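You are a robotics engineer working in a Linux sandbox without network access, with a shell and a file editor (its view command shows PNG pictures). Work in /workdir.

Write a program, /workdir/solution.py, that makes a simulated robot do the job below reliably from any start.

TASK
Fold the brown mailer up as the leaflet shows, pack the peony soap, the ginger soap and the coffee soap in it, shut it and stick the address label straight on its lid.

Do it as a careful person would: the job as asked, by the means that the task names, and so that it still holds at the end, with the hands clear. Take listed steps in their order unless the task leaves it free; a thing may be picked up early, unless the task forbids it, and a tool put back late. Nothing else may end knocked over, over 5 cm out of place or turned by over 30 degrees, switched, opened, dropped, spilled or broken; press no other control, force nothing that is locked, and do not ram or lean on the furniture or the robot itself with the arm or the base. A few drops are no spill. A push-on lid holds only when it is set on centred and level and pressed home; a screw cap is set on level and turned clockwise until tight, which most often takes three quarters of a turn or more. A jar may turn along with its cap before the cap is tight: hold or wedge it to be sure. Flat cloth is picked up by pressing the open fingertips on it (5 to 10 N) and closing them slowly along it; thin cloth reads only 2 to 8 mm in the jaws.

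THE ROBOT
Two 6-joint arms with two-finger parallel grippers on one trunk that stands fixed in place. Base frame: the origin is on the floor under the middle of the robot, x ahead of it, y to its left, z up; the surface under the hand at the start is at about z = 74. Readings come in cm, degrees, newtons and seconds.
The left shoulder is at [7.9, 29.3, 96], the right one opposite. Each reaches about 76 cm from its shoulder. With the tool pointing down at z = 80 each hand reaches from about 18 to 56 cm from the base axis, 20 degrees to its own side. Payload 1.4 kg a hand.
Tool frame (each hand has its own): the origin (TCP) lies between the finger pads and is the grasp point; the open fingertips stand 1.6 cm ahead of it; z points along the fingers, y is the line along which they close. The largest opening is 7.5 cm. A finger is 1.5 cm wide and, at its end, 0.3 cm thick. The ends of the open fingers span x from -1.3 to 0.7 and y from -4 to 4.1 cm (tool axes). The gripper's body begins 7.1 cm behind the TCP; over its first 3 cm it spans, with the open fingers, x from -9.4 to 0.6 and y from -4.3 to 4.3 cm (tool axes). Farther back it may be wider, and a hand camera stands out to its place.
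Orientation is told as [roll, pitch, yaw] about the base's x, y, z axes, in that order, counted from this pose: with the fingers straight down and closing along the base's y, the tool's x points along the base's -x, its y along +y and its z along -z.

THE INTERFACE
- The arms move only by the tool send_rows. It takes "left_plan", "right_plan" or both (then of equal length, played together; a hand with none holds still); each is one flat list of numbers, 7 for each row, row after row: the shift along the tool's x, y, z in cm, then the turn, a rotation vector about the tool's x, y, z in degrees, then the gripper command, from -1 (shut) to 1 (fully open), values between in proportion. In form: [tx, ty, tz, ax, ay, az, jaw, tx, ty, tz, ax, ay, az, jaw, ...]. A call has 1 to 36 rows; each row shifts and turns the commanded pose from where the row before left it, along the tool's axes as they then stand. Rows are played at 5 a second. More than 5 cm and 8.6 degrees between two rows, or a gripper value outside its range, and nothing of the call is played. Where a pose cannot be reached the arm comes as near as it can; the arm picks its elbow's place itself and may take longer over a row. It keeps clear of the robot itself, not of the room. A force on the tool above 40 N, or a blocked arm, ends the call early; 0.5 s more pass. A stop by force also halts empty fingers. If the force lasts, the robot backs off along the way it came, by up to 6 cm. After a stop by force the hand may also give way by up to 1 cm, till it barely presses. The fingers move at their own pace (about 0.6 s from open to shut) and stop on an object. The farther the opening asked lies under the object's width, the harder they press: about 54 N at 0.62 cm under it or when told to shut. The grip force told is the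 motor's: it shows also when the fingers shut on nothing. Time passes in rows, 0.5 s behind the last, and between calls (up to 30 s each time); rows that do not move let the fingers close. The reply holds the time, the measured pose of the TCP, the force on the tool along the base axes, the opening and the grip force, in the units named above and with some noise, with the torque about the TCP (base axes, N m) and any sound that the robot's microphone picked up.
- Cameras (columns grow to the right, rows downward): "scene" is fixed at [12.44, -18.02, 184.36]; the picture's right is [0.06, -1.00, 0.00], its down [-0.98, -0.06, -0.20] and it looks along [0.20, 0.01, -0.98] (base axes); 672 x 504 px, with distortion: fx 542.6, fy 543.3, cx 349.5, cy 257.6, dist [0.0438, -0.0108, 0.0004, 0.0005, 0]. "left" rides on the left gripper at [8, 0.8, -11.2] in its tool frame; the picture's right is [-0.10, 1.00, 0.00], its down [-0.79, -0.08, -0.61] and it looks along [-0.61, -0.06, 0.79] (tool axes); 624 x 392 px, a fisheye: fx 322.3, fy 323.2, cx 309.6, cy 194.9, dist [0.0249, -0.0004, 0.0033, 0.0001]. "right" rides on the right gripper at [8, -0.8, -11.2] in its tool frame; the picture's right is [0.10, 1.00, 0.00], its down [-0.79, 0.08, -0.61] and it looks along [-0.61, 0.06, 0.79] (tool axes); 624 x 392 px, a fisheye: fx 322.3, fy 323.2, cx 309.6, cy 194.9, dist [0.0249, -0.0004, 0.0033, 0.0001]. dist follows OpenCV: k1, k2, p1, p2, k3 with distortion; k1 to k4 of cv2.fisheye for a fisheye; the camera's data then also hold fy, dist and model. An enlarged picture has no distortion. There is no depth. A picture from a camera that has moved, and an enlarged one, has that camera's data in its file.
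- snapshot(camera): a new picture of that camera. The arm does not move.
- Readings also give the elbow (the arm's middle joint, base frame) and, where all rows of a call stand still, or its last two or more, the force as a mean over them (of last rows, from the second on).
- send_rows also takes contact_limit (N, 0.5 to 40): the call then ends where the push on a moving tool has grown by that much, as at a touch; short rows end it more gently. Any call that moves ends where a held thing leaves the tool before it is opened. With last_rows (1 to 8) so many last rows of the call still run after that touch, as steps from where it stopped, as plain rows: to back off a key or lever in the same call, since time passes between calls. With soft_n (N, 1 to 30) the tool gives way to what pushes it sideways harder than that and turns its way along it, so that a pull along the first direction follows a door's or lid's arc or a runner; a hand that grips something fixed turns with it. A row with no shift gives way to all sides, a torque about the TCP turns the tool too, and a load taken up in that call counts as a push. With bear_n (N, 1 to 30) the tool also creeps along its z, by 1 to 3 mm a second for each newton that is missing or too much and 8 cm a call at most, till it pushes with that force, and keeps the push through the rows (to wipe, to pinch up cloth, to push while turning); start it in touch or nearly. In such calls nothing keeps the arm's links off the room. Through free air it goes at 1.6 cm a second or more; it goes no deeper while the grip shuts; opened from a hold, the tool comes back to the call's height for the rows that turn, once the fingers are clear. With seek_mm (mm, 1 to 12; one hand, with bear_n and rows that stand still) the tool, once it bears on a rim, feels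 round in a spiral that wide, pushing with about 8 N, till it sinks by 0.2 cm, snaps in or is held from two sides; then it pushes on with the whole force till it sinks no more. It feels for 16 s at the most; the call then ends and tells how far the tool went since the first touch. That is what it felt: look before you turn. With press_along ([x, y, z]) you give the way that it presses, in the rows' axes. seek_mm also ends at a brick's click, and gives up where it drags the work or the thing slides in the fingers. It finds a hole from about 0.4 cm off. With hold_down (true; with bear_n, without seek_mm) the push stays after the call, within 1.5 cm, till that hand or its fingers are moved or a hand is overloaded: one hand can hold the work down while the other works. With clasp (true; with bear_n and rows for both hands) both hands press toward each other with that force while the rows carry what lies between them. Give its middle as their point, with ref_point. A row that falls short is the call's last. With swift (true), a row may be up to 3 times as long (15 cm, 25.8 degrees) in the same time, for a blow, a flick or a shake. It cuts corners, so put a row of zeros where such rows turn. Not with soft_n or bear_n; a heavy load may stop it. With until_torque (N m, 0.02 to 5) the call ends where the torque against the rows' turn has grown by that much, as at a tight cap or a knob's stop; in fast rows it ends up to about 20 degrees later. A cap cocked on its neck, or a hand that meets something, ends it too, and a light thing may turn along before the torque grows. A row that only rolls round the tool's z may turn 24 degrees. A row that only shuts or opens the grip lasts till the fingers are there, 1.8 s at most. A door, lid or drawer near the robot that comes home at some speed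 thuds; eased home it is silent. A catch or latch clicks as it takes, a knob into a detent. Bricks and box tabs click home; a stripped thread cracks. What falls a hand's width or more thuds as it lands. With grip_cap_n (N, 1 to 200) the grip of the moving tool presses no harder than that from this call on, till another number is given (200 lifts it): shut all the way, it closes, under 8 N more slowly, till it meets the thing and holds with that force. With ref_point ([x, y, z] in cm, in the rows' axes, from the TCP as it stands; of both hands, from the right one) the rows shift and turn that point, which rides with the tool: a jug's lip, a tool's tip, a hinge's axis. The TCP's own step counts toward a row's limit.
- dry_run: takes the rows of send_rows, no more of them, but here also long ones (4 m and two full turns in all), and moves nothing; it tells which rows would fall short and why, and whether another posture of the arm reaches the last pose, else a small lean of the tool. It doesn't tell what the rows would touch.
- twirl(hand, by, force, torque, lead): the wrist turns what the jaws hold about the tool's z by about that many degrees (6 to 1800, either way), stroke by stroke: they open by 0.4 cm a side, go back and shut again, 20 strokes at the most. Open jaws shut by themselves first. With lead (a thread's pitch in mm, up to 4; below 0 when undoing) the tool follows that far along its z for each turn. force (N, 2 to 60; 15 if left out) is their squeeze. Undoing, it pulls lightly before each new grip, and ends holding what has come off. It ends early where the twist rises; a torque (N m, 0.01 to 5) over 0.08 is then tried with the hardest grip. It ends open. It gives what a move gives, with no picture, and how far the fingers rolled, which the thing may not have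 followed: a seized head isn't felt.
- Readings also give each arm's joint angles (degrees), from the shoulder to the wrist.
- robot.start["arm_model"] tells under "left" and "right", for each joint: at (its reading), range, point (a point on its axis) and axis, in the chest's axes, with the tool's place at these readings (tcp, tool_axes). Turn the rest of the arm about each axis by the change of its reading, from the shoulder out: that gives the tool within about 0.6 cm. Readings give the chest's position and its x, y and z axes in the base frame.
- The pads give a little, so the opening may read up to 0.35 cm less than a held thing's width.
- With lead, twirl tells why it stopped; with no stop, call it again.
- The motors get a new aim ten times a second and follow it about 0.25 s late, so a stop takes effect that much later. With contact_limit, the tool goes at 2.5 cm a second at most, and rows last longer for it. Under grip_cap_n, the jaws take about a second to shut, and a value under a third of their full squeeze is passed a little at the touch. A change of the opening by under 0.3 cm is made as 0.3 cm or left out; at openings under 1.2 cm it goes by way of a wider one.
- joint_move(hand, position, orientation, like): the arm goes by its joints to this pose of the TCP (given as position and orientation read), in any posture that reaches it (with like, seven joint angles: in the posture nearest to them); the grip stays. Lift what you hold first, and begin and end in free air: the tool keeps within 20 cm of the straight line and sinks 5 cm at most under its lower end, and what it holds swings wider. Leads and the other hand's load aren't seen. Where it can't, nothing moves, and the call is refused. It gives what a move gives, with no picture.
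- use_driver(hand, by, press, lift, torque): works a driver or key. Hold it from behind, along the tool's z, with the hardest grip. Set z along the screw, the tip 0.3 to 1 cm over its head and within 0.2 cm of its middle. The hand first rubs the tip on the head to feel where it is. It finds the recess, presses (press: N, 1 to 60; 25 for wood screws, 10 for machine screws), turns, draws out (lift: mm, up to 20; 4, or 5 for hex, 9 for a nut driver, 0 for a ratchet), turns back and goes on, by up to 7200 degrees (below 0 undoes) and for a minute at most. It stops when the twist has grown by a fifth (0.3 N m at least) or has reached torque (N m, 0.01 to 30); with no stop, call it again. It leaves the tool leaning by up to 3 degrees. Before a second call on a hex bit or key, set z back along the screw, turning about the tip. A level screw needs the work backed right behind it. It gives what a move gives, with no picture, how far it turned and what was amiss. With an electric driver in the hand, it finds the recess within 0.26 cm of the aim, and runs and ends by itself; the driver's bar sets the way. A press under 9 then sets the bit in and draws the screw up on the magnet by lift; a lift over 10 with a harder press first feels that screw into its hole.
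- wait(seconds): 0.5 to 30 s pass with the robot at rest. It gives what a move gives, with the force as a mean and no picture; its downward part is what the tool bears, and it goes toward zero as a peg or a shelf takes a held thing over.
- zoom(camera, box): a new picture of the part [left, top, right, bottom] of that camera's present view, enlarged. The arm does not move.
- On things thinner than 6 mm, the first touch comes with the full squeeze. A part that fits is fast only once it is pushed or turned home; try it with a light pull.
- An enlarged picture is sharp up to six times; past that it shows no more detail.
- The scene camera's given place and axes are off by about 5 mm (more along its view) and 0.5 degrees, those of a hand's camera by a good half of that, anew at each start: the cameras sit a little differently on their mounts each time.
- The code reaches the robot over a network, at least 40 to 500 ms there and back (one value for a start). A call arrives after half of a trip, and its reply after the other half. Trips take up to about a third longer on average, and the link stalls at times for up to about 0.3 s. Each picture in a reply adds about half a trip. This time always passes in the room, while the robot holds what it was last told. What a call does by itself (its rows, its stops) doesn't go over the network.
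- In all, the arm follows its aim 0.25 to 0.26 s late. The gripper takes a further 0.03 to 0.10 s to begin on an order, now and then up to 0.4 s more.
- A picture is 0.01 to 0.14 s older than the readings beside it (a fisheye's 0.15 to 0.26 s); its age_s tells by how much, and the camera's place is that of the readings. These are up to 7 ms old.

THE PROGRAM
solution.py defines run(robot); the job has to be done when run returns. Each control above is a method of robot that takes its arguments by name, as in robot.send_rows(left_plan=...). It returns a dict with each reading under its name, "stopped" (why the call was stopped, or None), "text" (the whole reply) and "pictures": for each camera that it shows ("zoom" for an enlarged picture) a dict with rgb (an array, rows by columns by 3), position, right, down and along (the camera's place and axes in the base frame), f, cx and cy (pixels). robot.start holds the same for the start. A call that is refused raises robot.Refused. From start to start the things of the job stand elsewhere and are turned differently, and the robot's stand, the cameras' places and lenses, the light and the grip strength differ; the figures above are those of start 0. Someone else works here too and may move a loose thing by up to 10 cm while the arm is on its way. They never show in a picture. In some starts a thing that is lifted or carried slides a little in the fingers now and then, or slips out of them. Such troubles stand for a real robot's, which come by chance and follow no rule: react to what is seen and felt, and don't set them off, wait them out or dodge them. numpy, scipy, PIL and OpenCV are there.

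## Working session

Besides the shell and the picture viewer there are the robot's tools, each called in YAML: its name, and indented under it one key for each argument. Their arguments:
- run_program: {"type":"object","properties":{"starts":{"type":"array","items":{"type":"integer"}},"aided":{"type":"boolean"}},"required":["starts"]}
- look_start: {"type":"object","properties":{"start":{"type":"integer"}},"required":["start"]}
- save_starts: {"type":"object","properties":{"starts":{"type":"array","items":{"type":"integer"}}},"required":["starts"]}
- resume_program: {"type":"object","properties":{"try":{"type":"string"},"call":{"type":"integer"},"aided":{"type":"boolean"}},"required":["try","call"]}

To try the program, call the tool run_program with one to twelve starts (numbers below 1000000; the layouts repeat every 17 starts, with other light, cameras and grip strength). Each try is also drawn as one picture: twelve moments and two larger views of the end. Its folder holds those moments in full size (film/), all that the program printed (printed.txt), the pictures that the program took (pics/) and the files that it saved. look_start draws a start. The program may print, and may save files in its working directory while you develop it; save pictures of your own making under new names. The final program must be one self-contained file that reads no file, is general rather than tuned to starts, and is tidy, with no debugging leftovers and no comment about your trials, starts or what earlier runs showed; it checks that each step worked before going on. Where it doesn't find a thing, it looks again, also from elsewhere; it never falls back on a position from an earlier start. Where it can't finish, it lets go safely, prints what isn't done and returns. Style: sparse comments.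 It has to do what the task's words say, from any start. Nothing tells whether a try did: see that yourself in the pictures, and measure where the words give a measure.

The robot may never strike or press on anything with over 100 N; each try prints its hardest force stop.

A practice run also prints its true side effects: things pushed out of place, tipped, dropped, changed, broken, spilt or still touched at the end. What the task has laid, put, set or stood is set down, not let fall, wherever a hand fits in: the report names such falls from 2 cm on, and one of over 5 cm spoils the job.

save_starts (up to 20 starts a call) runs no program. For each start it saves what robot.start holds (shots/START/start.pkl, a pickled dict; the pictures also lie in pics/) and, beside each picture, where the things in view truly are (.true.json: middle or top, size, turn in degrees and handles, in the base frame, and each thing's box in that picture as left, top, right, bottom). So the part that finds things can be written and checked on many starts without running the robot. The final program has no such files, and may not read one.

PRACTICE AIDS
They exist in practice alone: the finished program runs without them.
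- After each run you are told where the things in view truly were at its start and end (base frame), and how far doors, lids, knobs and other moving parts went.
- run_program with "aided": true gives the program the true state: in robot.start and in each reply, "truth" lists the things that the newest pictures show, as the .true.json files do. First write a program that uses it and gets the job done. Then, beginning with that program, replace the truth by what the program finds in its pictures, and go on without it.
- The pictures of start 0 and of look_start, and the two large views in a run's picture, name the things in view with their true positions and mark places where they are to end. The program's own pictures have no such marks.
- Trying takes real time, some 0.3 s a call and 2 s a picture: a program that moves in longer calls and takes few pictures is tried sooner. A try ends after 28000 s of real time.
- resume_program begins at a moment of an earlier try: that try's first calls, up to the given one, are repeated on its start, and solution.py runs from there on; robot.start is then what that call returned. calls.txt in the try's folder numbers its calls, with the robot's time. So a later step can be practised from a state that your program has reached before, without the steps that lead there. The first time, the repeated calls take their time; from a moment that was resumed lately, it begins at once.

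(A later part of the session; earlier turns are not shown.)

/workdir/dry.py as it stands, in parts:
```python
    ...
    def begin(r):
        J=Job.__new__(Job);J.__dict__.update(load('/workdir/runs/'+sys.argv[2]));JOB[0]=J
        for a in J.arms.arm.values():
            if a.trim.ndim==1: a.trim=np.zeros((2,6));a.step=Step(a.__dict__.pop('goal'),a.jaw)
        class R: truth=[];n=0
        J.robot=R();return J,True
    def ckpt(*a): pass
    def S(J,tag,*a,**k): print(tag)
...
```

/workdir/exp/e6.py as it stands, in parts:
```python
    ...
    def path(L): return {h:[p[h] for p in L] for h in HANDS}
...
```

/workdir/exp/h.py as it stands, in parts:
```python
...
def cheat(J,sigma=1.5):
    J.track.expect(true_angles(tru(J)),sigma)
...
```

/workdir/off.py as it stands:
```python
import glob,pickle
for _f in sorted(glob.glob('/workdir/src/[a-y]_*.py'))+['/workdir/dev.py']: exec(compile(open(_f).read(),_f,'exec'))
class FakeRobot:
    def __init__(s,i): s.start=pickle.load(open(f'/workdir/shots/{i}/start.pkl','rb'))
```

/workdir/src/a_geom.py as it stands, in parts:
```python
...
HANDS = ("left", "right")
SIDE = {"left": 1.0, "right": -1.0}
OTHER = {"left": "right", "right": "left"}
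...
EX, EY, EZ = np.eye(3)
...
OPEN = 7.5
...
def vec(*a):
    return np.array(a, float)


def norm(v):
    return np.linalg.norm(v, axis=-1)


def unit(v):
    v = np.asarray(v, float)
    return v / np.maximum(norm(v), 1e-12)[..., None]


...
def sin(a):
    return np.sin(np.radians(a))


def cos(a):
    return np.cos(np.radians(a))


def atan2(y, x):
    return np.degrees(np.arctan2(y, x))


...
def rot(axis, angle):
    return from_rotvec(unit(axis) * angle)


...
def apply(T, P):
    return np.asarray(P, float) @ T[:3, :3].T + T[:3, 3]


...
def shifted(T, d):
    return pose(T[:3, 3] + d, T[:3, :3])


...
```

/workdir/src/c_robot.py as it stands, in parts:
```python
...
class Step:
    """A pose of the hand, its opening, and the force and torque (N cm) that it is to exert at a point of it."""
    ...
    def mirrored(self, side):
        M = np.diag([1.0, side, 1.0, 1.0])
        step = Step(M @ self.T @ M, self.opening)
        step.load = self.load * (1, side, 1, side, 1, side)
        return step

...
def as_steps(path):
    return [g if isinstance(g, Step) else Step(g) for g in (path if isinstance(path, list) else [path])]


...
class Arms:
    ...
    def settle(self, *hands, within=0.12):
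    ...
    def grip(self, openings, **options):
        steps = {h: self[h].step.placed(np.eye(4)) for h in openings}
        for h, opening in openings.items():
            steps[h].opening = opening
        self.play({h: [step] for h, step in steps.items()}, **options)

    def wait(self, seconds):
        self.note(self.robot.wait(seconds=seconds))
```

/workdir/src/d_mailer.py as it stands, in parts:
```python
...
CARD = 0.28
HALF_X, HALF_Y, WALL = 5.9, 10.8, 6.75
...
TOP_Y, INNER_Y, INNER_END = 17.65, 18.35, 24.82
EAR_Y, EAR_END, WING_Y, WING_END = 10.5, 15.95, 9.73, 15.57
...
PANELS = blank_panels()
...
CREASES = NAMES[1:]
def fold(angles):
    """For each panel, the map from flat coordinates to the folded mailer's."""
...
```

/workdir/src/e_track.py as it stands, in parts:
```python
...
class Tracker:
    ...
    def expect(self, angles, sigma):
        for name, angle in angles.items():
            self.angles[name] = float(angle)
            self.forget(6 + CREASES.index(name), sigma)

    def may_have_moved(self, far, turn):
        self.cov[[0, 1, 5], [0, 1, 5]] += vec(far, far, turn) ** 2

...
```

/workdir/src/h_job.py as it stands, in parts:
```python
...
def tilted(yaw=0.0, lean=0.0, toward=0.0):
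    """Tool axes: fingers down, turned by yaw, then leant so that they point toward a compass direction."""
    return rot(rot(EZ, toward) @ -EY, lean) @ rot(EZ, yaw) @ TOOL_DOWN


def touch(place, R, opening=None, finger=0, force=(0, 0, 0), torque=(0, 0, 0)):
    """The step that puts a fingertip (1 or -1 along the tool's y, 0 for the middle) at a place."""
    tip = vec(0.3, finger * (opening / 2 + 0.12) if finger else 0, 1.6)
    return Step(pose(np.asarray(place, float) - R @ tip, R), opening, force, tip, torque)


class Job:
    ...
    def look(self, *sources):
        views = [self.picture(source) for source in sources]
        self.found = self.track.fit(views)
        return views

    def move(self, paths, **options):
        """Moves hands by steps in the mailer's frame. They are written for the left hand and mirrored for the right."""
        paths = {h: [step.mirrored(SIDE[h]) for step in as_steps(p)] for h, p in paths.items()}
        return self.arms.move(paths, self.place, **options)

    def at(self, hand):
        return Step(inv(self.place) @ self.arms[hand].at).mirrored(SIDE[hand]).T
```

```bash
cd /workdir && cat > src/j_fold.py <<'EOF'


STIFFNESS = {"front": 0.55, "back": 0.55, "lid": 0.5, "tuck": 0.48, "ear": 0.165, "wing": 0.27, "inner": 0.29}


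def set_by(angle):
    """The angle to which a crease springs back after being bent so far."""
    return max(0.0, 0.6 * (angle - 15))


def resistance(kind, angle, rest):
    return STIFFNESS[kind] * max(0.0, angle - max(rest, set_by(angle)))


def sweep(start, end, step=10):
    return np.linspace(start, end, int(np.ceil(abs(end - start) / step)) + 1)


def lifted(step, by, opening=None):
    return Step(shifted(step.T, by), step.opening if opening is None else opening)


def pushing(frame, edge, outward, R, finger, depth, force=0.0, opening=0.0, away=0.0):
    """The step in which a finger lies against the outer face of a panel, depth inside a point of its edge."""
    edge = apply(frame, (*edge, CARD / 2))
    along, push = frame[:3, :3] @ vec(*outward, 0), frame[:3, 2]
    slant = np.clip(atan2(R[:, 2] @ push, -R[:, 2] @ along), -90, 0)
    down, side = push * sin(slant) - along * cos(slant), push * cos(slant) + along * sin(slant)
    return touch(edge + depth * down - (0.3 - slant / 150 + away) * side, R, opening, finger, force * push)


def land(job, steps, surface=None):
    """Brings hands down on the card until they press as their steps say."""
    job.move({h: lifted(s, 1.2 * EZ) for h, s in steps.items()}, rest=2)
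    job.arms.settle(*steps)
    job.move({h: [Step(s.T, s.opening), s] for h, s in steps.items()}, speed=4, rest=1)


def press_base(x=0.0, opening=6.0):
    return touch((x, 6, CARD), tilted(-90, 25, -90), opening, force=(0, 0, -18))


def pry(job, hand, heel, hinge, length, R, angle):
    """Clamps a flat flap between a fingertip on the card and one beyond its edge, and rolls it up."""
    outward = unit(vec(*hinge, 0) - (*heel, 0))
    lead = norm(np.subtract(hinge, heel))
    axis, inner = np.cross(outward, EZ), -np.sign(R[:, 1] @ outward)
    heel = vec(*heel, CARD)
    down = touch(heel, rot(axis, -2.1) @ R, OPEN, inner)
    job.travel({hand: lifted(down, 3 * EZ)})
    job.look(hand)
    land(job, {hand: Step(down.T, OPEN, (0, 0, -10))})
    job.arms.grip({hand: lead + length - 1.2}, grip_cap_n=10)
    S(job, 'clamp', [hand], inner)
    steps = []
    for a in sweep(0, angle):
        x, z = lead + length * cos(a), length * sin(a) - 0.2
        step = touch(heel, rot(axis, atan2(z, x)) @ R, np.hypot(x, z) - 0.12, inner, (0, 0, -10))
        step.opening -= 1.0
        steps.append(step)
    job.move({hand: steps})
    S(job, 'rolled', [hand], inner)
    free = touch(heel + 0.3 * EZ, steps[-1].T[:3, :3], OPEN, inner)
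    job.move({hand: [free, lifted(free, 4 * EZ - 2 * outward), lifted(down, 8 * EZ)]}, grip_cap_n=200)


def pry_side(job, hand):
    pry(job, hand, (0, 17.7), (0, INNER_Y), INNER_END - INNER_Y, tilted(0, 12, 0), 52)


def pry_back_ear(job, hand):
    pry(job, hand, (8.7, 9.1), (8.7, EAR_Y), EAR_END - EAR_Y, tilted(0, 22, 0), 58)


def pry_front(job, hand):
    pry(job, hand, (-5.5, 6), (-HALF_X, 6), WALL, tilted(-90, 18, -90), 45)


def push_over(job, hand, name, kind, edge, outward, R, angle, depth):
    """Folds a raised flap over with the shut fingers, while the other hand holds the blank."""
    angles = job.angles_for(hand)
    rest = angles[name]
    lever = np.subtract(edge, PANELS[name][1]) @ outward - depth
    finger = -np.sign(R[:, 1] @ vec(*outward, 0))

    def step(a, force=0.0, away=0.0):
        return pushing(fold({**angles, name: a})[name], edge, outward, R, finger, depth, force, away=away)

    start = step(rest, away=1.0)
    job.travel({hand: lifted(start, 5 * EZ)})
    job.move({hand: start}, speed=10, rest=1)
    job.move({hand: [step(a, resistance(kind, a, rest) / lever) for a in sweep(rest, angle)]}, speed=8, rest=1)
    S(job, 'over', [hand], finger)
    back = [step(a, resistance(kind, a, set_by(angle)) / lever) for a in sweep(angle, set_by(angle), 15)]
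    clear = step(set_by(angle) - 8, away=1.0)
    job.move({hand: back + [clear, lifted(clear, 5 * EZ)]}, speed=12)


def fold_back_ear(job, hand):
    push_over(job, hand, "left back ear", "ear", (8.7, EAR_END), (0, 1), tilted(0, 30, -50), 165, 1.6)


def fold_front(job, hand):
    push_over(job, hand, "front", "front", (-HALF_X - WALL, 5), (-1, 0), rot(EY, -20) @ tilted(-90, 25, -90), 148, 1.8)
EOF
python3 - <<'EOF'
s=open('/workdir/src/h_job.py').read()
s+='''
    def angles_for(self, hand):
        """The creases' angles as they are in the mirror image that the hand's steps are written in."""
        swap = {"left": hand, "right": OTHER[hand]}
        return {name: self.angles[re.sub("left|right", lambda m: swap[m.group()], name)] for name in CREASES}

    def travel(self, goals, height=9.0):
        """Moves hands over the mailer, with the fingertips at least this high on the way."""
        paths = {}
        for hand, goal in goals.items():
            here = Step(self.at(hand), self.arms[hand].step.opening)
            up = [lifted(s, EZ * max(0, height + 1.6 - s.T[2, 3])) for s in (here, goal)]
            paths[hand] = up + [goal]
        self.move(paths, rest=2)
'''
open('/workdir/src/h_job.py','w').write(s)
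EOF
cat > exp/e13.py <<'EOF'
def after(J,tag,nominal,*src):
    J.track.expect(nominal,4)
    if 'DRY' not in globals():
        J.arms.wait(.5);S(J,tag,[]);cheat(J);J.track.may_have_moved(.4,1.5);J.look(*src)
PARK=touch((0,17,13),tilted(-30,15,-60),7.5)
def run(robot):
    J,resumed=begin(robot)
    J.travel({'right':PARK})
    for h in HANDS:
        pry_side(J,h);after(J,'side',{h+' inner':22},h)
        pry_back_ear(J,h);after(J,'ear',{h+' back ear':26},h)
        J.travel({h:PARK})
    ckpt(J,'pried')
    for h in HANDS:
        o=OTHER[h];J.travel({o:lifted(press_base(),3*EZ)});land(J,{o:press_base()})
        fold_back_ear(J,h);after(J,'earf',{h+' back ear':90},h,o)
        J.travel({h:PARK,o:PARK})
    ckpt(J,'ears')
    pry_front(J,'left');after(J,'front',{'front':18},'left')
    J.travel({'left':touch((-12,7,9),tilted(-90,25,-90),0),'right':lifted(press_base(4.5),3*EZ)});land(J,{'right':press_base(4.5)})
    fold_front(J,'left');after(J,'frontf',{'front':80},*HANDS)
    ckpt(J,'front')
EOF
python3 dry.py exp/e13.py 026_start10/ck_placed.pkl
```

```text
    r n8 m41  
    l n8 m35  
    l n3 m62  
    l n4 m62  
    l n1 m62 li/tipA:-0.1 lt/tipB:-0.1 li/tipB:-0.1 
clamp
    l n7 m21 li/tipA:-0.2 lt/tipB:-0.1 li/tipB:-0.1 
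rolled
    l n10 m11  
    l n8 m47  
    l n3 m63  
    l n4 m64 T/tipA:-0.1 B/tipB:-0.1 
    l n1 m65 lbe/tipA:-0.3 B/tipB:-0.1 T/tipA:-0.1 
clamp
    l n7 m-14!! lbe/tipA:-0.2 B/tipB:-0.1 hands 8
rolled
    l n9 m-68!!  
    l n9 m37  
    r n9 m42  
    r n3 m54  
    r n4 m53  
    r n1 m53 ri/tipB:-0.1 rt/tipA:-0.1 ri/tipA:-0.1 
clamp
    r n7 m33 ri/tipB:-0.1 ri/tipA:-0.1 rt/tipA:-0.1 
rolled
    r n10 m22  
    r n8 m53  
    r n3 m72  
    r n4 m72 T/tipB:-0.1 B/tipA:-0.1 
    r n1 m72 rbe/tipB:-0.3 B/tipA:-0.1 T/tipB:-0.1 
clamp
    r n7 m22 rbe/tipB:-0.1 B/tipA:-0.1 hands 8
rolled
    r n9 m9  
    r n9 m42  
    r n13 m42  
    r n3 m60  
    r n4 m60 B/tipB:-0.1 
    l n9 m37  
    l n4 m68  
    l n16 m68 lbe/rootA:1.0 lbe/rootB:1.0 hands 8
over
    l n10 m59  
    l n14 m37  | r n14 m42  
    l n13 m37  
    l n3 m59  
    l n4 m60  
    r n9 m42  
    r n4 m67  
    r n16 m67 rbe/rootA:1.0 rbe/rootB:1.0 hands 8
over
    r n10 m66  
    r n14 m42  | l n14 m37  
    l n13 m37  
    l n3 m56  
    l n4 m55 T/tipB:-0.1 
    l n1 m55 F/tipB:-0.1 
clamp
    l n11 m4 B/tipA:-0.1 F/tipB:-0.1 F/tipA:-0.1 
rolled
    l n9 m-7!!  
    l n13 m51  | r n13 m42  
    r n3 m57  
    r n4 m57  
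    l n7 m33  
    l n4 m31 T/tipB:-0.3 T/tipA:-0.2 
    l n15 m32 F/tipB:-0.2 F/tipA:-0.2 F/rootA:0.7 F/rootB:0.7 hands 3
over
    l n10 m40  
```

```bash
cd /workdir && python3 - <<'EOF'
s=open('src/j_fold.py').read()
a=s.index('def pry(');b=s.index('def push_over')
s=s[:a]+'''def pry(job, hand, heel, hinge, length, postures, angle):
    """Clamps a flat flap between a fingertip on the card and one beyond its edge, and rolls it up."""
    outward = unit(vec(*hinge, 0) - (*heel, 0))
    lead = norm(np.subtract(hinge, heel))
    axis, inner = np.cross(outward, EZ), -np.sign(postures[0][:, 1] @ outward)
    heel = vec(*heel, CARD)

    def roll(R):
        steps = []
        for a in sweep(0, angle):
            x, z = lead + length * cos(a), length * sin(a) - 0.2
            steps.append(touch(heel, rot(axis, atan2(z, x)) @ R, np.hypot(x, z) - 0.12, inner, (0, 0, -10)))
            steps[-1].opening -= 1.0
        return steps

    R = job.choose(hand, postures, roll)
    down = touch(heel, rot(axis, -2.1) @ R, OPEN, inner)
    job.travel({hand: lifted(down, 3 * EZ)})
    job.look(hand)
    land(job, {hand: Step(down.T, OPEN, (0, 0, -10))})
    job.arms.grip({hand: lead + length - 1.2}, grip_cap_n=10)
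    S(job, 'clamp', [hand], inner)
    job.move({hand: roll(R)})
    S(job, 'rolled', [hand], inner)
    free = touch(heel + 0.3 * EZ, roll(R)[-1].T[:3, :3], OPEN, inner)
    job.move({hand: [free, touch(heel + 2 * EZ, rot(axis, 25) @ R, OPEN, inner), lifted(down, 8 * EZ)]}, grip_cap_n=200)


def pry_side(job, hand):
    pry(job, hand, (0, 17.7), (0, INNER_Y), INNER_END - INNER_Y, [tilted(0, a, 0) for a in (10, 18, 26)], 52)


def pry_back_ear(job, hand):
    pry(job, hand, (8.4, 9.1), (8.4, EAR_Y), EAR_END - EAR_Y, [tilted(0, a, 0) for a in (15, 22, 28, 34)], 55)


def pry_front(job, hand):
    pry(job, hand, (-5.5, 6), (-HALF_X, 6), WALL, [tilted(-90, a, -90) for a in (12, 20, 28)], 45)


'''+s[b:]
open('src/j_fold.py','w').write(s)
s=open('src/h_job.py').read()
s+='''
    def margin(self, hand, path):
        return min(self.arms[hand].margin(self.place @ step.mirrored(SIDE[hand]).T) for step in as_steps(path))

    def choose(self, hand, options, path):
        """The first option whose path the arm follows with ease, or else the one it follows best."""
        return max(options, key=lambda option: min(7.0, self.margin(hand, path(option))))
'''
open('src/h_job.py','w').write(s)
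EOF
sed -i 's/touch((-HALF_X - WALL, 5)/XX/' src/j_fold.py; python3 dry.py exp/e13.py 026_start10/ck_placed.pkl | grep -B1 -A1 -E "rolled|over"
```

```text
    l n7 m18 li/tipA:-0.2 
rolled
    l n8 m18  
--
    l n7 m25 lbe/tipA:-0.2 hands 7
rolled
    l n8 m26  
--
    r n7 m30 ri/tipB:-0.1 
rolled
    r n8 m30  
--
    r n7 m8 rbe/tipB:-0.1 
rolled
    r n8 m11  
--
    l n16 m68 lbe/rootA:1.0 lbe/rootB:1.0 hands 8
over
    l n10 m59  
--
    r n16 m67 rbe/rootA:1.0 rbe/rootB:1.0 hands 8
over
    r n10 m66  
--
    l n11 m14 F/tipA:-0.2 B/tipA:-0.1 F/tipB:-0.1 
rolled
    l n8 m14  
--
    l n15 m32 F/tipB:-0.2 F/tipA:-0.2 F/rootA:0.7 F/rootB:0.7 hands 3
over
    l n10 m40  
```

```bash
cd /workdir && ls && wc -l src/*.py exp/*.py dev.py
```

```text
__pycache__
ana1.py
ana10.py
ana11.py
ana12.py
ana2.py
ana3.py
ana4.py
ana5.py
ana6.py
ana7.py
ana8.py
ana9.py
build.sh
dev.py
dry.py
exp
maps.py
mont.py
off.py
pics
pnp.pkl
rect0.py
resume.txt
runs
shots
solution.py
src
start0
t1.py
t2.py
tab.py
  113 src/a_geom.py
   55 src/b_camera.py
  310 src/c_robot.py
  130 src/d_mailer.py
  244 src/e_track.py
   75 src/h_job.py
  108 src/j_fold.py
   20 exp/e1.py
    9 exp/e10.py
   17 exp/e11.py
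   24 exp/e12.py
   22 exp/e13.py
   21 exp/e2.py
   42 exp/e3.py
   20 exp/e4.py
   24 exp/e5.py
   24 exp/e6.py
   23 exp/e7.py
   18 exp/e8.py
   25 exp/e9.py
   69 exp/h.py
   32 dev.py
 1425 total
```

```bash
cd /workdir && cat src/a_geom.py src/b_camera.py src/c_robot.py
```

```text
import re

import cv2
import numpy as np
from scipy import ndimage, optimize
from scipy.spatial.transform import Rotation

HANDS = ("left", "right")
SIDE = {"left": 1.0, "right": -1.0}
OTHER = {"left": "right", "right": "left"}
TOOL_DOWN = np.diag([-1.0, 1.0, -1.0])
EX, EY, EZ = np.eye(3)
TABLE = 74.0
OPEN = 7.5


class Failed(Exception):
    pass


def vec(*a):
    return np.array(a, float)


def norm(v):
    return np.linalg.norm(v, axis=-1)


def unit(v):
    v = np.asarray(v, float)
    return v / np.maximum(norm(v), 1e-12)[..., None]


def dot(a, b):
    return np.sum(a * b, axis=-1)


def sin(a):
    return np.sin(np.radians(a))


def cos(a):
    return np.cos(np.radians(a))


def atan2(y, x):
    return np.degrees(np.arctan2(y, x))


def wrap(a, period=360.0):
    return (a + period / 2) % period - period / 2


def from_rotvec(v):
    return cv2.Rodrigues(np.radians(np.asarray(v, float)))[0]


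def rot(axis, angle):
    return from_rotvec(unit(axis) * angle)


def rotvec(R):
    return Rotation.from_matrix(R).as_rotvec(degrees=True)


def pose(p=(0, 0, 0), R=None):
    T = np.eye(4)
    T[:3, 3] = p
    if R is not None:
        T[:3, :3] = R
    return T


def inv(T):
    return pose(-T[:3, :3].T @ T[:3, 3], T[:3, :3].T)


def apply(T, P):
    return np.asarray(P, float) @ T[:3, :3].T + T[:3, 3]


def turn_about(point, axis, angle):
    R = rot(axis, angle)
    return pose(point - R @ np.asarray(point, float), R)


def shifted(T, d):
    return pose(T[:3, 3] + d, T[:3, :3])


def nudged(T, twist):
    """T shifted and turned about its own origin, along the base axes."""
    return pose(T[:3, 3] + twist[:3], from_rotvec(twist[3:]) @ T[:3, :3])


def twist_between(A, B):
    return np.r_[B[:3, 3] - A[:3, 3], rotvec(B[:3, :3] @ A[:3, :3].T)]


def blend(A, B, s):
    return nudged(A, s * twist_between(A, B))


def gap(A, B):
    return norm(twist_between(A, B).reshape(2, 3))


def heading(T):
    return atan2(T[1, 0], T[0, 0])


def on_table(x, y, turn):
    return pose((x, y, TABLE), rot(EZ, turn))


class Camera:
    """A picture with its lens model; T is the camera's pose (right, down, along)."""

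    def __init__(self, picture):
        self.rgb = picture["rgb"]
        u, _, v = np.linalg.svd(np.array([picture["right"], picture["down"], picture["along"]]).T)
        self.T = pose(picture["position"], u @ v)
        self.f = vec(picture["f"], picture.get("fy", picture["f"]))
        self.c = vec(picture["cx"], picture["cy"])
        self.fisheye = picture.get("model") == "fisheye"
        self.dist = np.array(picture.get("dist", np.zeros(5)), float)
        self.size = vec(self.rgb.shape[1], self.rgb.shape[0])

    def pixels(self, P):
        """Pixels of points given in the camera's own frame."""
        k = self.dist
        if self.fisheye:
            r = np.maximum(np.hypot(P[..., 0], P[..., 1]), 1e-9)
            t = np.arctan2(r, P[..., 2])
            t2 = t * t
            xy = P[..., :2] * (t * (1 + t2 * (k[0] + t2 * (k[1] + t2 * (k[2] + t2 * k[3])))) / r)[..., None]
        else:
            xy = np.clip(P[..., :2] / np.maximum(P[..., 2:], 1e-3), -1.3, 1.3)
            x, y = xy[..., 0], xy[..., 1]
            r2 = x * x + y * y
            g = 1 + r2 * (k[0] + r2 * (k[1] + r2 * k[4]))
            xy = np.stack([x * g + 2 * k[2] * x * y + k[3] * (r2 + 2 * x * x),
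                           y * g + k[2] * (r2 + 2 * y * y) + 2 * k[3] * x * y], -1)
        return xy * self.f + self.c

    def project(self, P):
        return self.pixels(apply(inv(self.T), P))

    def inside(self, uv, border=2):
        return np.all((uv >= border) & (uv <= self.size - 1 - border), -1)

    def rays(self, uv):
        """Unit rays through pixels, in the camera's own frame."""
        K = np.array([[self.f[0], 0, self.c[0]], [0, self.f[1], self.c[1]], [0, 0, 1]])
        undistort = cv2.fisheye.undistortPoints if self.fisheye else cv2.undistortPoints
        xy = undistort(np.asarray(uv, float).reshape(-1, 1, 2), K, self.dist)[:, 0]
        d = np.column_stack([xy, np.ones(len(xy))])
        return d / np.linalg.norm(d, axis=1, keepdims=True)

    def on_plane(self, uv, z):
        d = self.rays(uv) @ self.T[:3, :3].T
        return self.T[:3, 3] + d * ((z - self.T[2, 3]) / d[:, 2:])

    def sample(self, P, image=None):
        """The picture resampled at a grid of points, and where that grid is in view."""
        uv = self.project(P).astype(np.float32)
        image = self.rgb if image is None else image
        return cv2.remap(image, uv[..., 0], uv[..., 1], cv2.INTER_LINEAR), self.inside(uv)


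class Kinematics:
    """Closed-form inverse kinematics of one arm, from the robot's own arm model."""

    def __init__(self, model, chest):
        keep = [0, 1, 3, 4, 5, 6]
        self.q0 = np.array(model["at"])[keep]
        self.range = np.array(model["range"])[keep]
        self.point = np.array(model["point"])[keep] + chest
        self.axis = unit(np.array(model["axis"])[keep])
        u, _, v = np.linalg.svd(np.array(model["tool_axes"]).T)
        self.tool0 = pose(np.array(model["tcp"]) + chest, u @ v)
        p, a = self.point, self.axis
        wrist = p[4] + a[4] * ((p[5] - p[4]) @ a[4])
        self.wrist_in_tool = apply(inv(self.tool0), wrist)
        self.radial0 = np.cross(a[1], EZ)
        flat = [vec((x - p[0]) @ self.radial0, x[2]) for x in (p[1], p[2], p[3], wrist)]
        self.shoulder = flat[0]
        links = np.diff(flat, axis=0)
        self.length = norm(links)
        self.slope0 = atan2(links[:, 1], links[:, 0])

    def frames(self, q):
        T, out = np.eye(4), []
        for p, a, d in zip(self.point, self.axis, q - self.q0):
            T = T @ turn_about(p, a, d)
            out.append(T)
        return np.array(out)

    def tool(self, q):
        return self.frames(q)[-1] @ self.tool0

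    def joints(self, q):
        """A point on each joint's axis, the axes, and the tool's pose."""
        F = self.frames(q)
        R = F[:, :3, :3]
        return dot(R, self.point[:, None]) + F[:, :3, 3], dot(R, self.axis[:, None]), F[-1] @ self.tool0

    def solve(self, T):
        w = apply(T, self.wrist_in_tool) - self.point[0] * (1, 1, 0)
        radial = unit(w * (1, 1, 0))
        slope3 = atan2(T[2, 2], T[:3, 2] @ radial)
        d = vec(w @ radial, w[2]) - self.length[2] * vec(cos(slope3), sin(slope3)) - self.shoulder
        a, b, c = self.length[0], self.length[1], norm(d)
        slack = a + b - c
        c = min(c, a + b - 1e-6)
        line = atan2(d[1], d[0])
        slope1 = line + np.degrees(np.arccos(np.clip((a * a + c * c - b * b) / (2 * a * c), -1, 1)))
        slope2 = line - np.degrees(np.arccos(np.clip((b * b + c * c - a * a) / (2 * b * c), -1, 1)))
        sink = wrap(self.slope0 - (slope1, slope2, slope3))
        swing = atan2(self.radial0[0] * radial[1] - self.radial0[1] * radial[0], self.radial0 @ radial)
        q = self.q0 + (swing * self.axis[0][2], sink[0], sink[1] - sink[0], wrap(sink[2] - sink[1]), 0, 0)
        for j, k in ((4, 2), (5, 0)):
            F = self.frames(q)[-1]
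            n, have, want = F[:3, :3] @ self.axis[j], (F @ self.tool0)[:3, k], T[:3, k]
            q[j] += atan2(np.linalg.det([n, have, want]), have @ want - (have @ n) * (want @ n))
        q[5] = wrap(q[5])
        return q, slack

    def margin(self, T):
        """Degrees to the nearest joint limit; below zero the pose is out of reach."""
        q, slack = self.solve(T)
        return min(np.min(q - self.range[:, 0]), np.min(self.range[:, 1] - q), 10 * (slack - 0.5))


def read_pose(reply, hand):
    R = Rotation.from_euler("xyz", reply[hand + "_orientation"], degrees=True).as_matrix()
    return pose(reply[hand + "_position"], R @ TOOL_DOWN)


def screw(axis, point, origin):
    """Twist about origin of a one-degree turn about each given line."""
    axis = np.atleast_2d(axis)
    return np.hstack([np.radians(np.cross(axis, origin - point)), axis]).T


def slide(direction):
    direction = np.atleast_2d(direction)
    return np.hstack([direction, 0 * direction]).T


class Step:
    """A pose of the hand, its opening, and the force and torque (N cm) that it is to exert at a point of it."""

    def __init__(self, T, opening=None, force=(0, 0, 0), point=(0.3, 0, 1.6), torque=(0, 0, 0)):
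        self.T, self.opening = T, opening
        self.load = np.r_[force, np.cross(T[:3, :3] @ point, force) + torque].astype(float)

    def placed(self, frame, opening=None):
        step = Step(frame @ self.T, opening if self.opening is None else self.opening)
        step.load = (self.load.reshape(2, 3) @ frame[:3, :3].T).ravel()
        return step

    def mirrored(self, side):
        M = np.diag([1.0, side, 1.0, 1.0])
        step = Step(M @ self.T @ M, self.opening)
        step.load = self.load * (1, side, 1, side, 1, side)
        return step

    def toward(self, other, s):
        step = Step(blend(self.T, other.T, s), self.opening + s * (other.opening - self.opening))
        step.load = self.load + s * (other.load - self.load)
        return step


def as_steps(path):
    return [g if isinstance(g, Step) else Step(g) for g in (path if isinstance(path, list) else [path])]


class Arm:
    """One arm: where it truly is, given its readings, and what to command to get it somewhere."""

    LAG = vec(0.32, 1.13, 0.87, 0.55, 0.6, 0.63)
    BIAS = vec(0, 0, -0.3, 0, 0, 0)
    STIFFNESS = vec(140, 140, 140, 17.5, 17.5, 17.5)
    PLAY = vec(0.22, 0.08, 0.06, 0.0, 0.08, 0.1)
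    # Joint offsets, sag, link lengths, base shift, tool shift, passing error, camera mount.
    SPREAD = np.r_[1.3, 2.0, 2.5, 2.5, 2.0, 3.0, [0.7] * 3, [0.2] * 3, [0.5] * 3, [0.1] * 3,
                   [0.07] * 3, [0.15] * 3, [0.17] * 3, [0.2] * 3]
    PASSING, MOUNT = slice(18, 24), slice(24, 30)

    def __init__(self, name, start):
        self.name = name
        self.kin = Kinematics(start["arm_model"][name], np.array(start["chest position"]))
        self.error = np.zeros(len(self.SPREAD))
        self.aim = self.read = read_pose(start, name)
        self.eye = inv(self.read) @ Camera(start["pictures"][name]).T
        self.q = self.want = self.kin.solve(self.read)[0]
        self.way = np.zeros(6)
        self.trim = np.zeros((2, 6))
        self.step = Step(self.read, OPEN)
        self.width = OPEN
        self.force = np.zeros(3)

    def model(self, q, way, with_slopes=False):
        e = self.error
        points, axes, T = self.kin.joints(q)
        load = np.cross(apply(T, (-3, 0, -10)) - points[1:4], -EZ) @ axes[1] / 30
        points, axes, T = self.kin.joints(q + e[:6] + np.r_[0, e[6:9] * load, 0, 0] - self.PLAY * way)
        shifts = slide(np.vstack([unit(np.diff(points[1:5], axis=0)), np.eye(3), T[:3, :3].T]))
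        true = nudged(T, shifts @ e[9:18] + e[self.PASSING])
        if not with_slopes:
            return true
        turns = screw(axes, points, T[:3, 3])
        return true, np.hstack([turns, turns[:, 1:4] * load, shifts, np.eye(6)])

    def camera_pose(self, q):
        """The hand camera's true pose, and how its twist depends on the arm's errors."""
        T, slopes = self.model(q, self.push(), True)
        C = T @ nudged(self.eye, self.error[self.MOUNT])
        carry = np.hstack([slide(np.eye(3)), screw(np.eye(3), T[:3, 3], C[:3, 3])])
        return C, np.hstack([carry @ slopes, np.kron(np.eye(2), T[:3, :3])])

    def push(self):
        return np.tanh((self.kin.solve(self.aim)[0] - self.q) / 0.3)

    @property
    def goal(self):
        return self.step.T

    @property
    def at(self):
        return self.model(self.q, self.push())

    def update(self, reply):
        self.read = read_pose(reply, self.name)
        self.q = self.kin.solve(self.read)[0]
        self.width = reply[self.name + "_width"]
        self.force = np.array(reply[self.name + "_wrist_force"])

    def reading_for(self, T, way):
        guess = T
        for _ in range(3):
            q = self.kin.solve(guess)[0]
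            guess = guess @ inv(self.model(q, way)) @ T
        return guess

    def margin(self, T):
        return self.kin.margin(self.reading_for(T, 0.0))

    def rows(self, steps):
        """Commanded poses for steps; each joint is led by what its friction and its load hold it back."""
        out, want, way = [], self.want, self.way
        for step in steps:
            q = self.kin.solve(self.reading_for(step.T, 0.0))[0]
            loaded = q + step.load @ self.jacobian(q) / self.STIFFNESS
            way = np.clip(way + (loaded - want) / 0.15, -1, 1)
            want = loaded
            led = np.clip(loaded + self.lead(q, way), *(self.kin.range + (0.3, -0.3)).T)
            out.append((self.kin.tool(led), step, want, way))
        return out

    def jacobian(self, q):
        points, axes, T = self.kin.joints(q)
        return np.hstack([np.cross(axes, T[:3, 3] - points), axes]).T

    def exerted(self, point=(0.3, 0, 1.6)):
        """The force at a point of the hand that best explains how far the joints are held back."""
        J = self.jacobian(self.q)
        J = J[:3] + np.cross(J[3:].T, self.read[:3, :3] @ point).T
        behind = self.kin.solve(self.aim)[0] - self.q - self.BIAS - 0.7 * self.LAG * self.way
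        return np.linalg.lstsq((J / self.STIFFNESS / self.LAG).T, behind / self.LAG, rcond=None)[0]

    def lead(self, q, way):
        points, axes, T = self.kin.joints(q)
        lever = np.abs(np.cross(apply(T, (-3, 0, -10)) - points, EZ) @ axes[1])
        lag = self.LAG + self.PLAY + (0, 0.033 * (lever[1] - 35), 0, 0.05 * lever[3], 0, 0)
        return way * (lag + np.where(way > 0, *self.trim)) + self.BIAS

    def miss(self):
        tips = [apply(T, [(0, 4, 1.6), (0, -4, 1.6)]) for T in (self.goal, self.at)]
        return norm(tips[0] - tips[1]).max()

    def correct(self):
        """Learns from where the joints came to rest in free air."""
        short = self.kin.solve(self.reading_for(self.goal, 0.0))[0] - (self.q - self.PLAY * self.push())
        for j in np.flatnonzero(np.abs(short) > 0.04):
            forward = self.way[j] * short[j] > 0
            if abs(self.way[j]) > 0.99:
                self.trim[int(self.way[j] < 0), j] += 0.9 * short[j] * self.way[j]
            if not forward or abs(self.way[j]) <= 0.99:
                self.trim[int(short[j] < 0), j] -= 0.1
            self.way[j] = np.sign(short[j])
        self.trim = np.clip(self.trim, -0.8, 0.8)

    def let_be(self):
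        self.aim, self.want, self.way = self.read, self.q, np.zeros(6)
        self.step = Step(self.at, self.step.opening)


class Arms:
    """Turns paths of true hand poses into rows and keeps track of what was commanded."""

    def __init__(self, robot):
        self.robot = robot
        self.reply = robot.start
        self.arm = {h: Arm(h, robot.start) for h in HANDS}
        self.sounds = ""

    def __getitem__(self, hand):
        return self.arm[hand]

    def note(self, reply):
        self.reply = reply
        self.sounds += " ".join(line for line in reply["text"].splitlines() if "sound" in line)
        for arm in self.arm.values():
            arm.update(reply)

    def play(self, steps, **options):
        """Plays steps for one or both hands. Returns False where the call ended early."""
        rows = {h: self[h].rows(s) for h, s in steps.items()}
        fine, last = [], {h: self[h].aim for h in rows}
        for row in zip(*rows.values()):
            far = np.max([gap(last[h], r[0]) for h, r in zip(rows, row)], axis=0)
            n = int(max(1, np.ceil(far[0] / 4.9), np.ceil(far[1] / 8.5)))
            fine += [{h: (blend(last[h], r[0], (i + 1) / n), *r[1:]) for h, r in zip(rows, row)} for i in range(n)]
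            last = {h: r[0] for h, r in zip(rows, row)}
        for first in range(0, len(fine), 36):
            part, plans = fine[first:first + 36], {}
            for h in rows:
                aims = [self[h].aim] + [row[h][0] for row in part]
                plans[h + "_plan"] = []
                for before, after, row in zip(aims, aims[1:], part):
                    change = inv(before) @ after
                    jaw = np.clip(2 * row[h][1].opening / OPEN - 1, -1, 1)
                    plans[h + "_plan"] += [round(float(x), 4) for x in (*change[:3, 3], *rotvec(change[:3, :3]), jaw)]
            reply = self.robot.send_rows(**plans, **options)
            ended = re.search(r"(?:as far as the arm can:|stopped in) row (\d+)", reply["text"])
            for h, row in part[min(int(ended.group(1)), len(part)) - 1 if ended else -1].items():
                self[h].aim, self[h].step, self[h].want, self[h].way = row
            self.note(reply)
            if "now the measured one" in reply["text"]:
                for h in rows:
                    self[h].let_be()
            if ended or reply["stopped"]:
                return False
        return True

    def move(self, paths, frame=np.eye(4), speed=20.0, spin=40.0, rest=0, **options):
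        """Moves hands in step through lists of steps or plain poses, given in a frame."""
        paths = {h: as_steps(p) for h, p in paths.items()}
        last = {h: self[h].step for h in paths}
        steps = {h: [] for h in paths}
        for k in range(max(map(len, paths.values()))):
            goals = {h: p[min(k, len(p) - 1)].placed(frame, last[h].opening) for h, p in paths.items()}
            far = np.max([gap(last[h].T, goals[h].T) for h in paths], axis=0)
            n = int(max(1, np.ceil(5 * far[0] / speed - 0.05), np.ceil(5 * far[1] / spin - 0.05)))
            for h in paths:
                steps[h] += [last[h].toward(goals[h], (i + 1) / n) for i in range(n)]
            last = goals
        return self.play({h: s + s[-1:] * rest for h, s in steps.items()}, **options)

    def settle(self, *hands, within=0.12):
        for _ in range(4):
            off = [h for h in hands if self[h].miss() > within]
            if not off:
                break
            for h in off:
                self[h].correct()
            self.play({h: [self[h].step] * 2 for h in off})

    def grip(self, openings, **options):
        steps = {h: self[h].step.placed(np.eye(4)) for h in openings}
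        for h, opening in openings.items():
            steps[h].opening = opening
        self.play({h: [step] for h, step in steps.items()}, **options)

    def wait(self, seconds):
        self.note(self.robot.wait(seconds=seconds))
```

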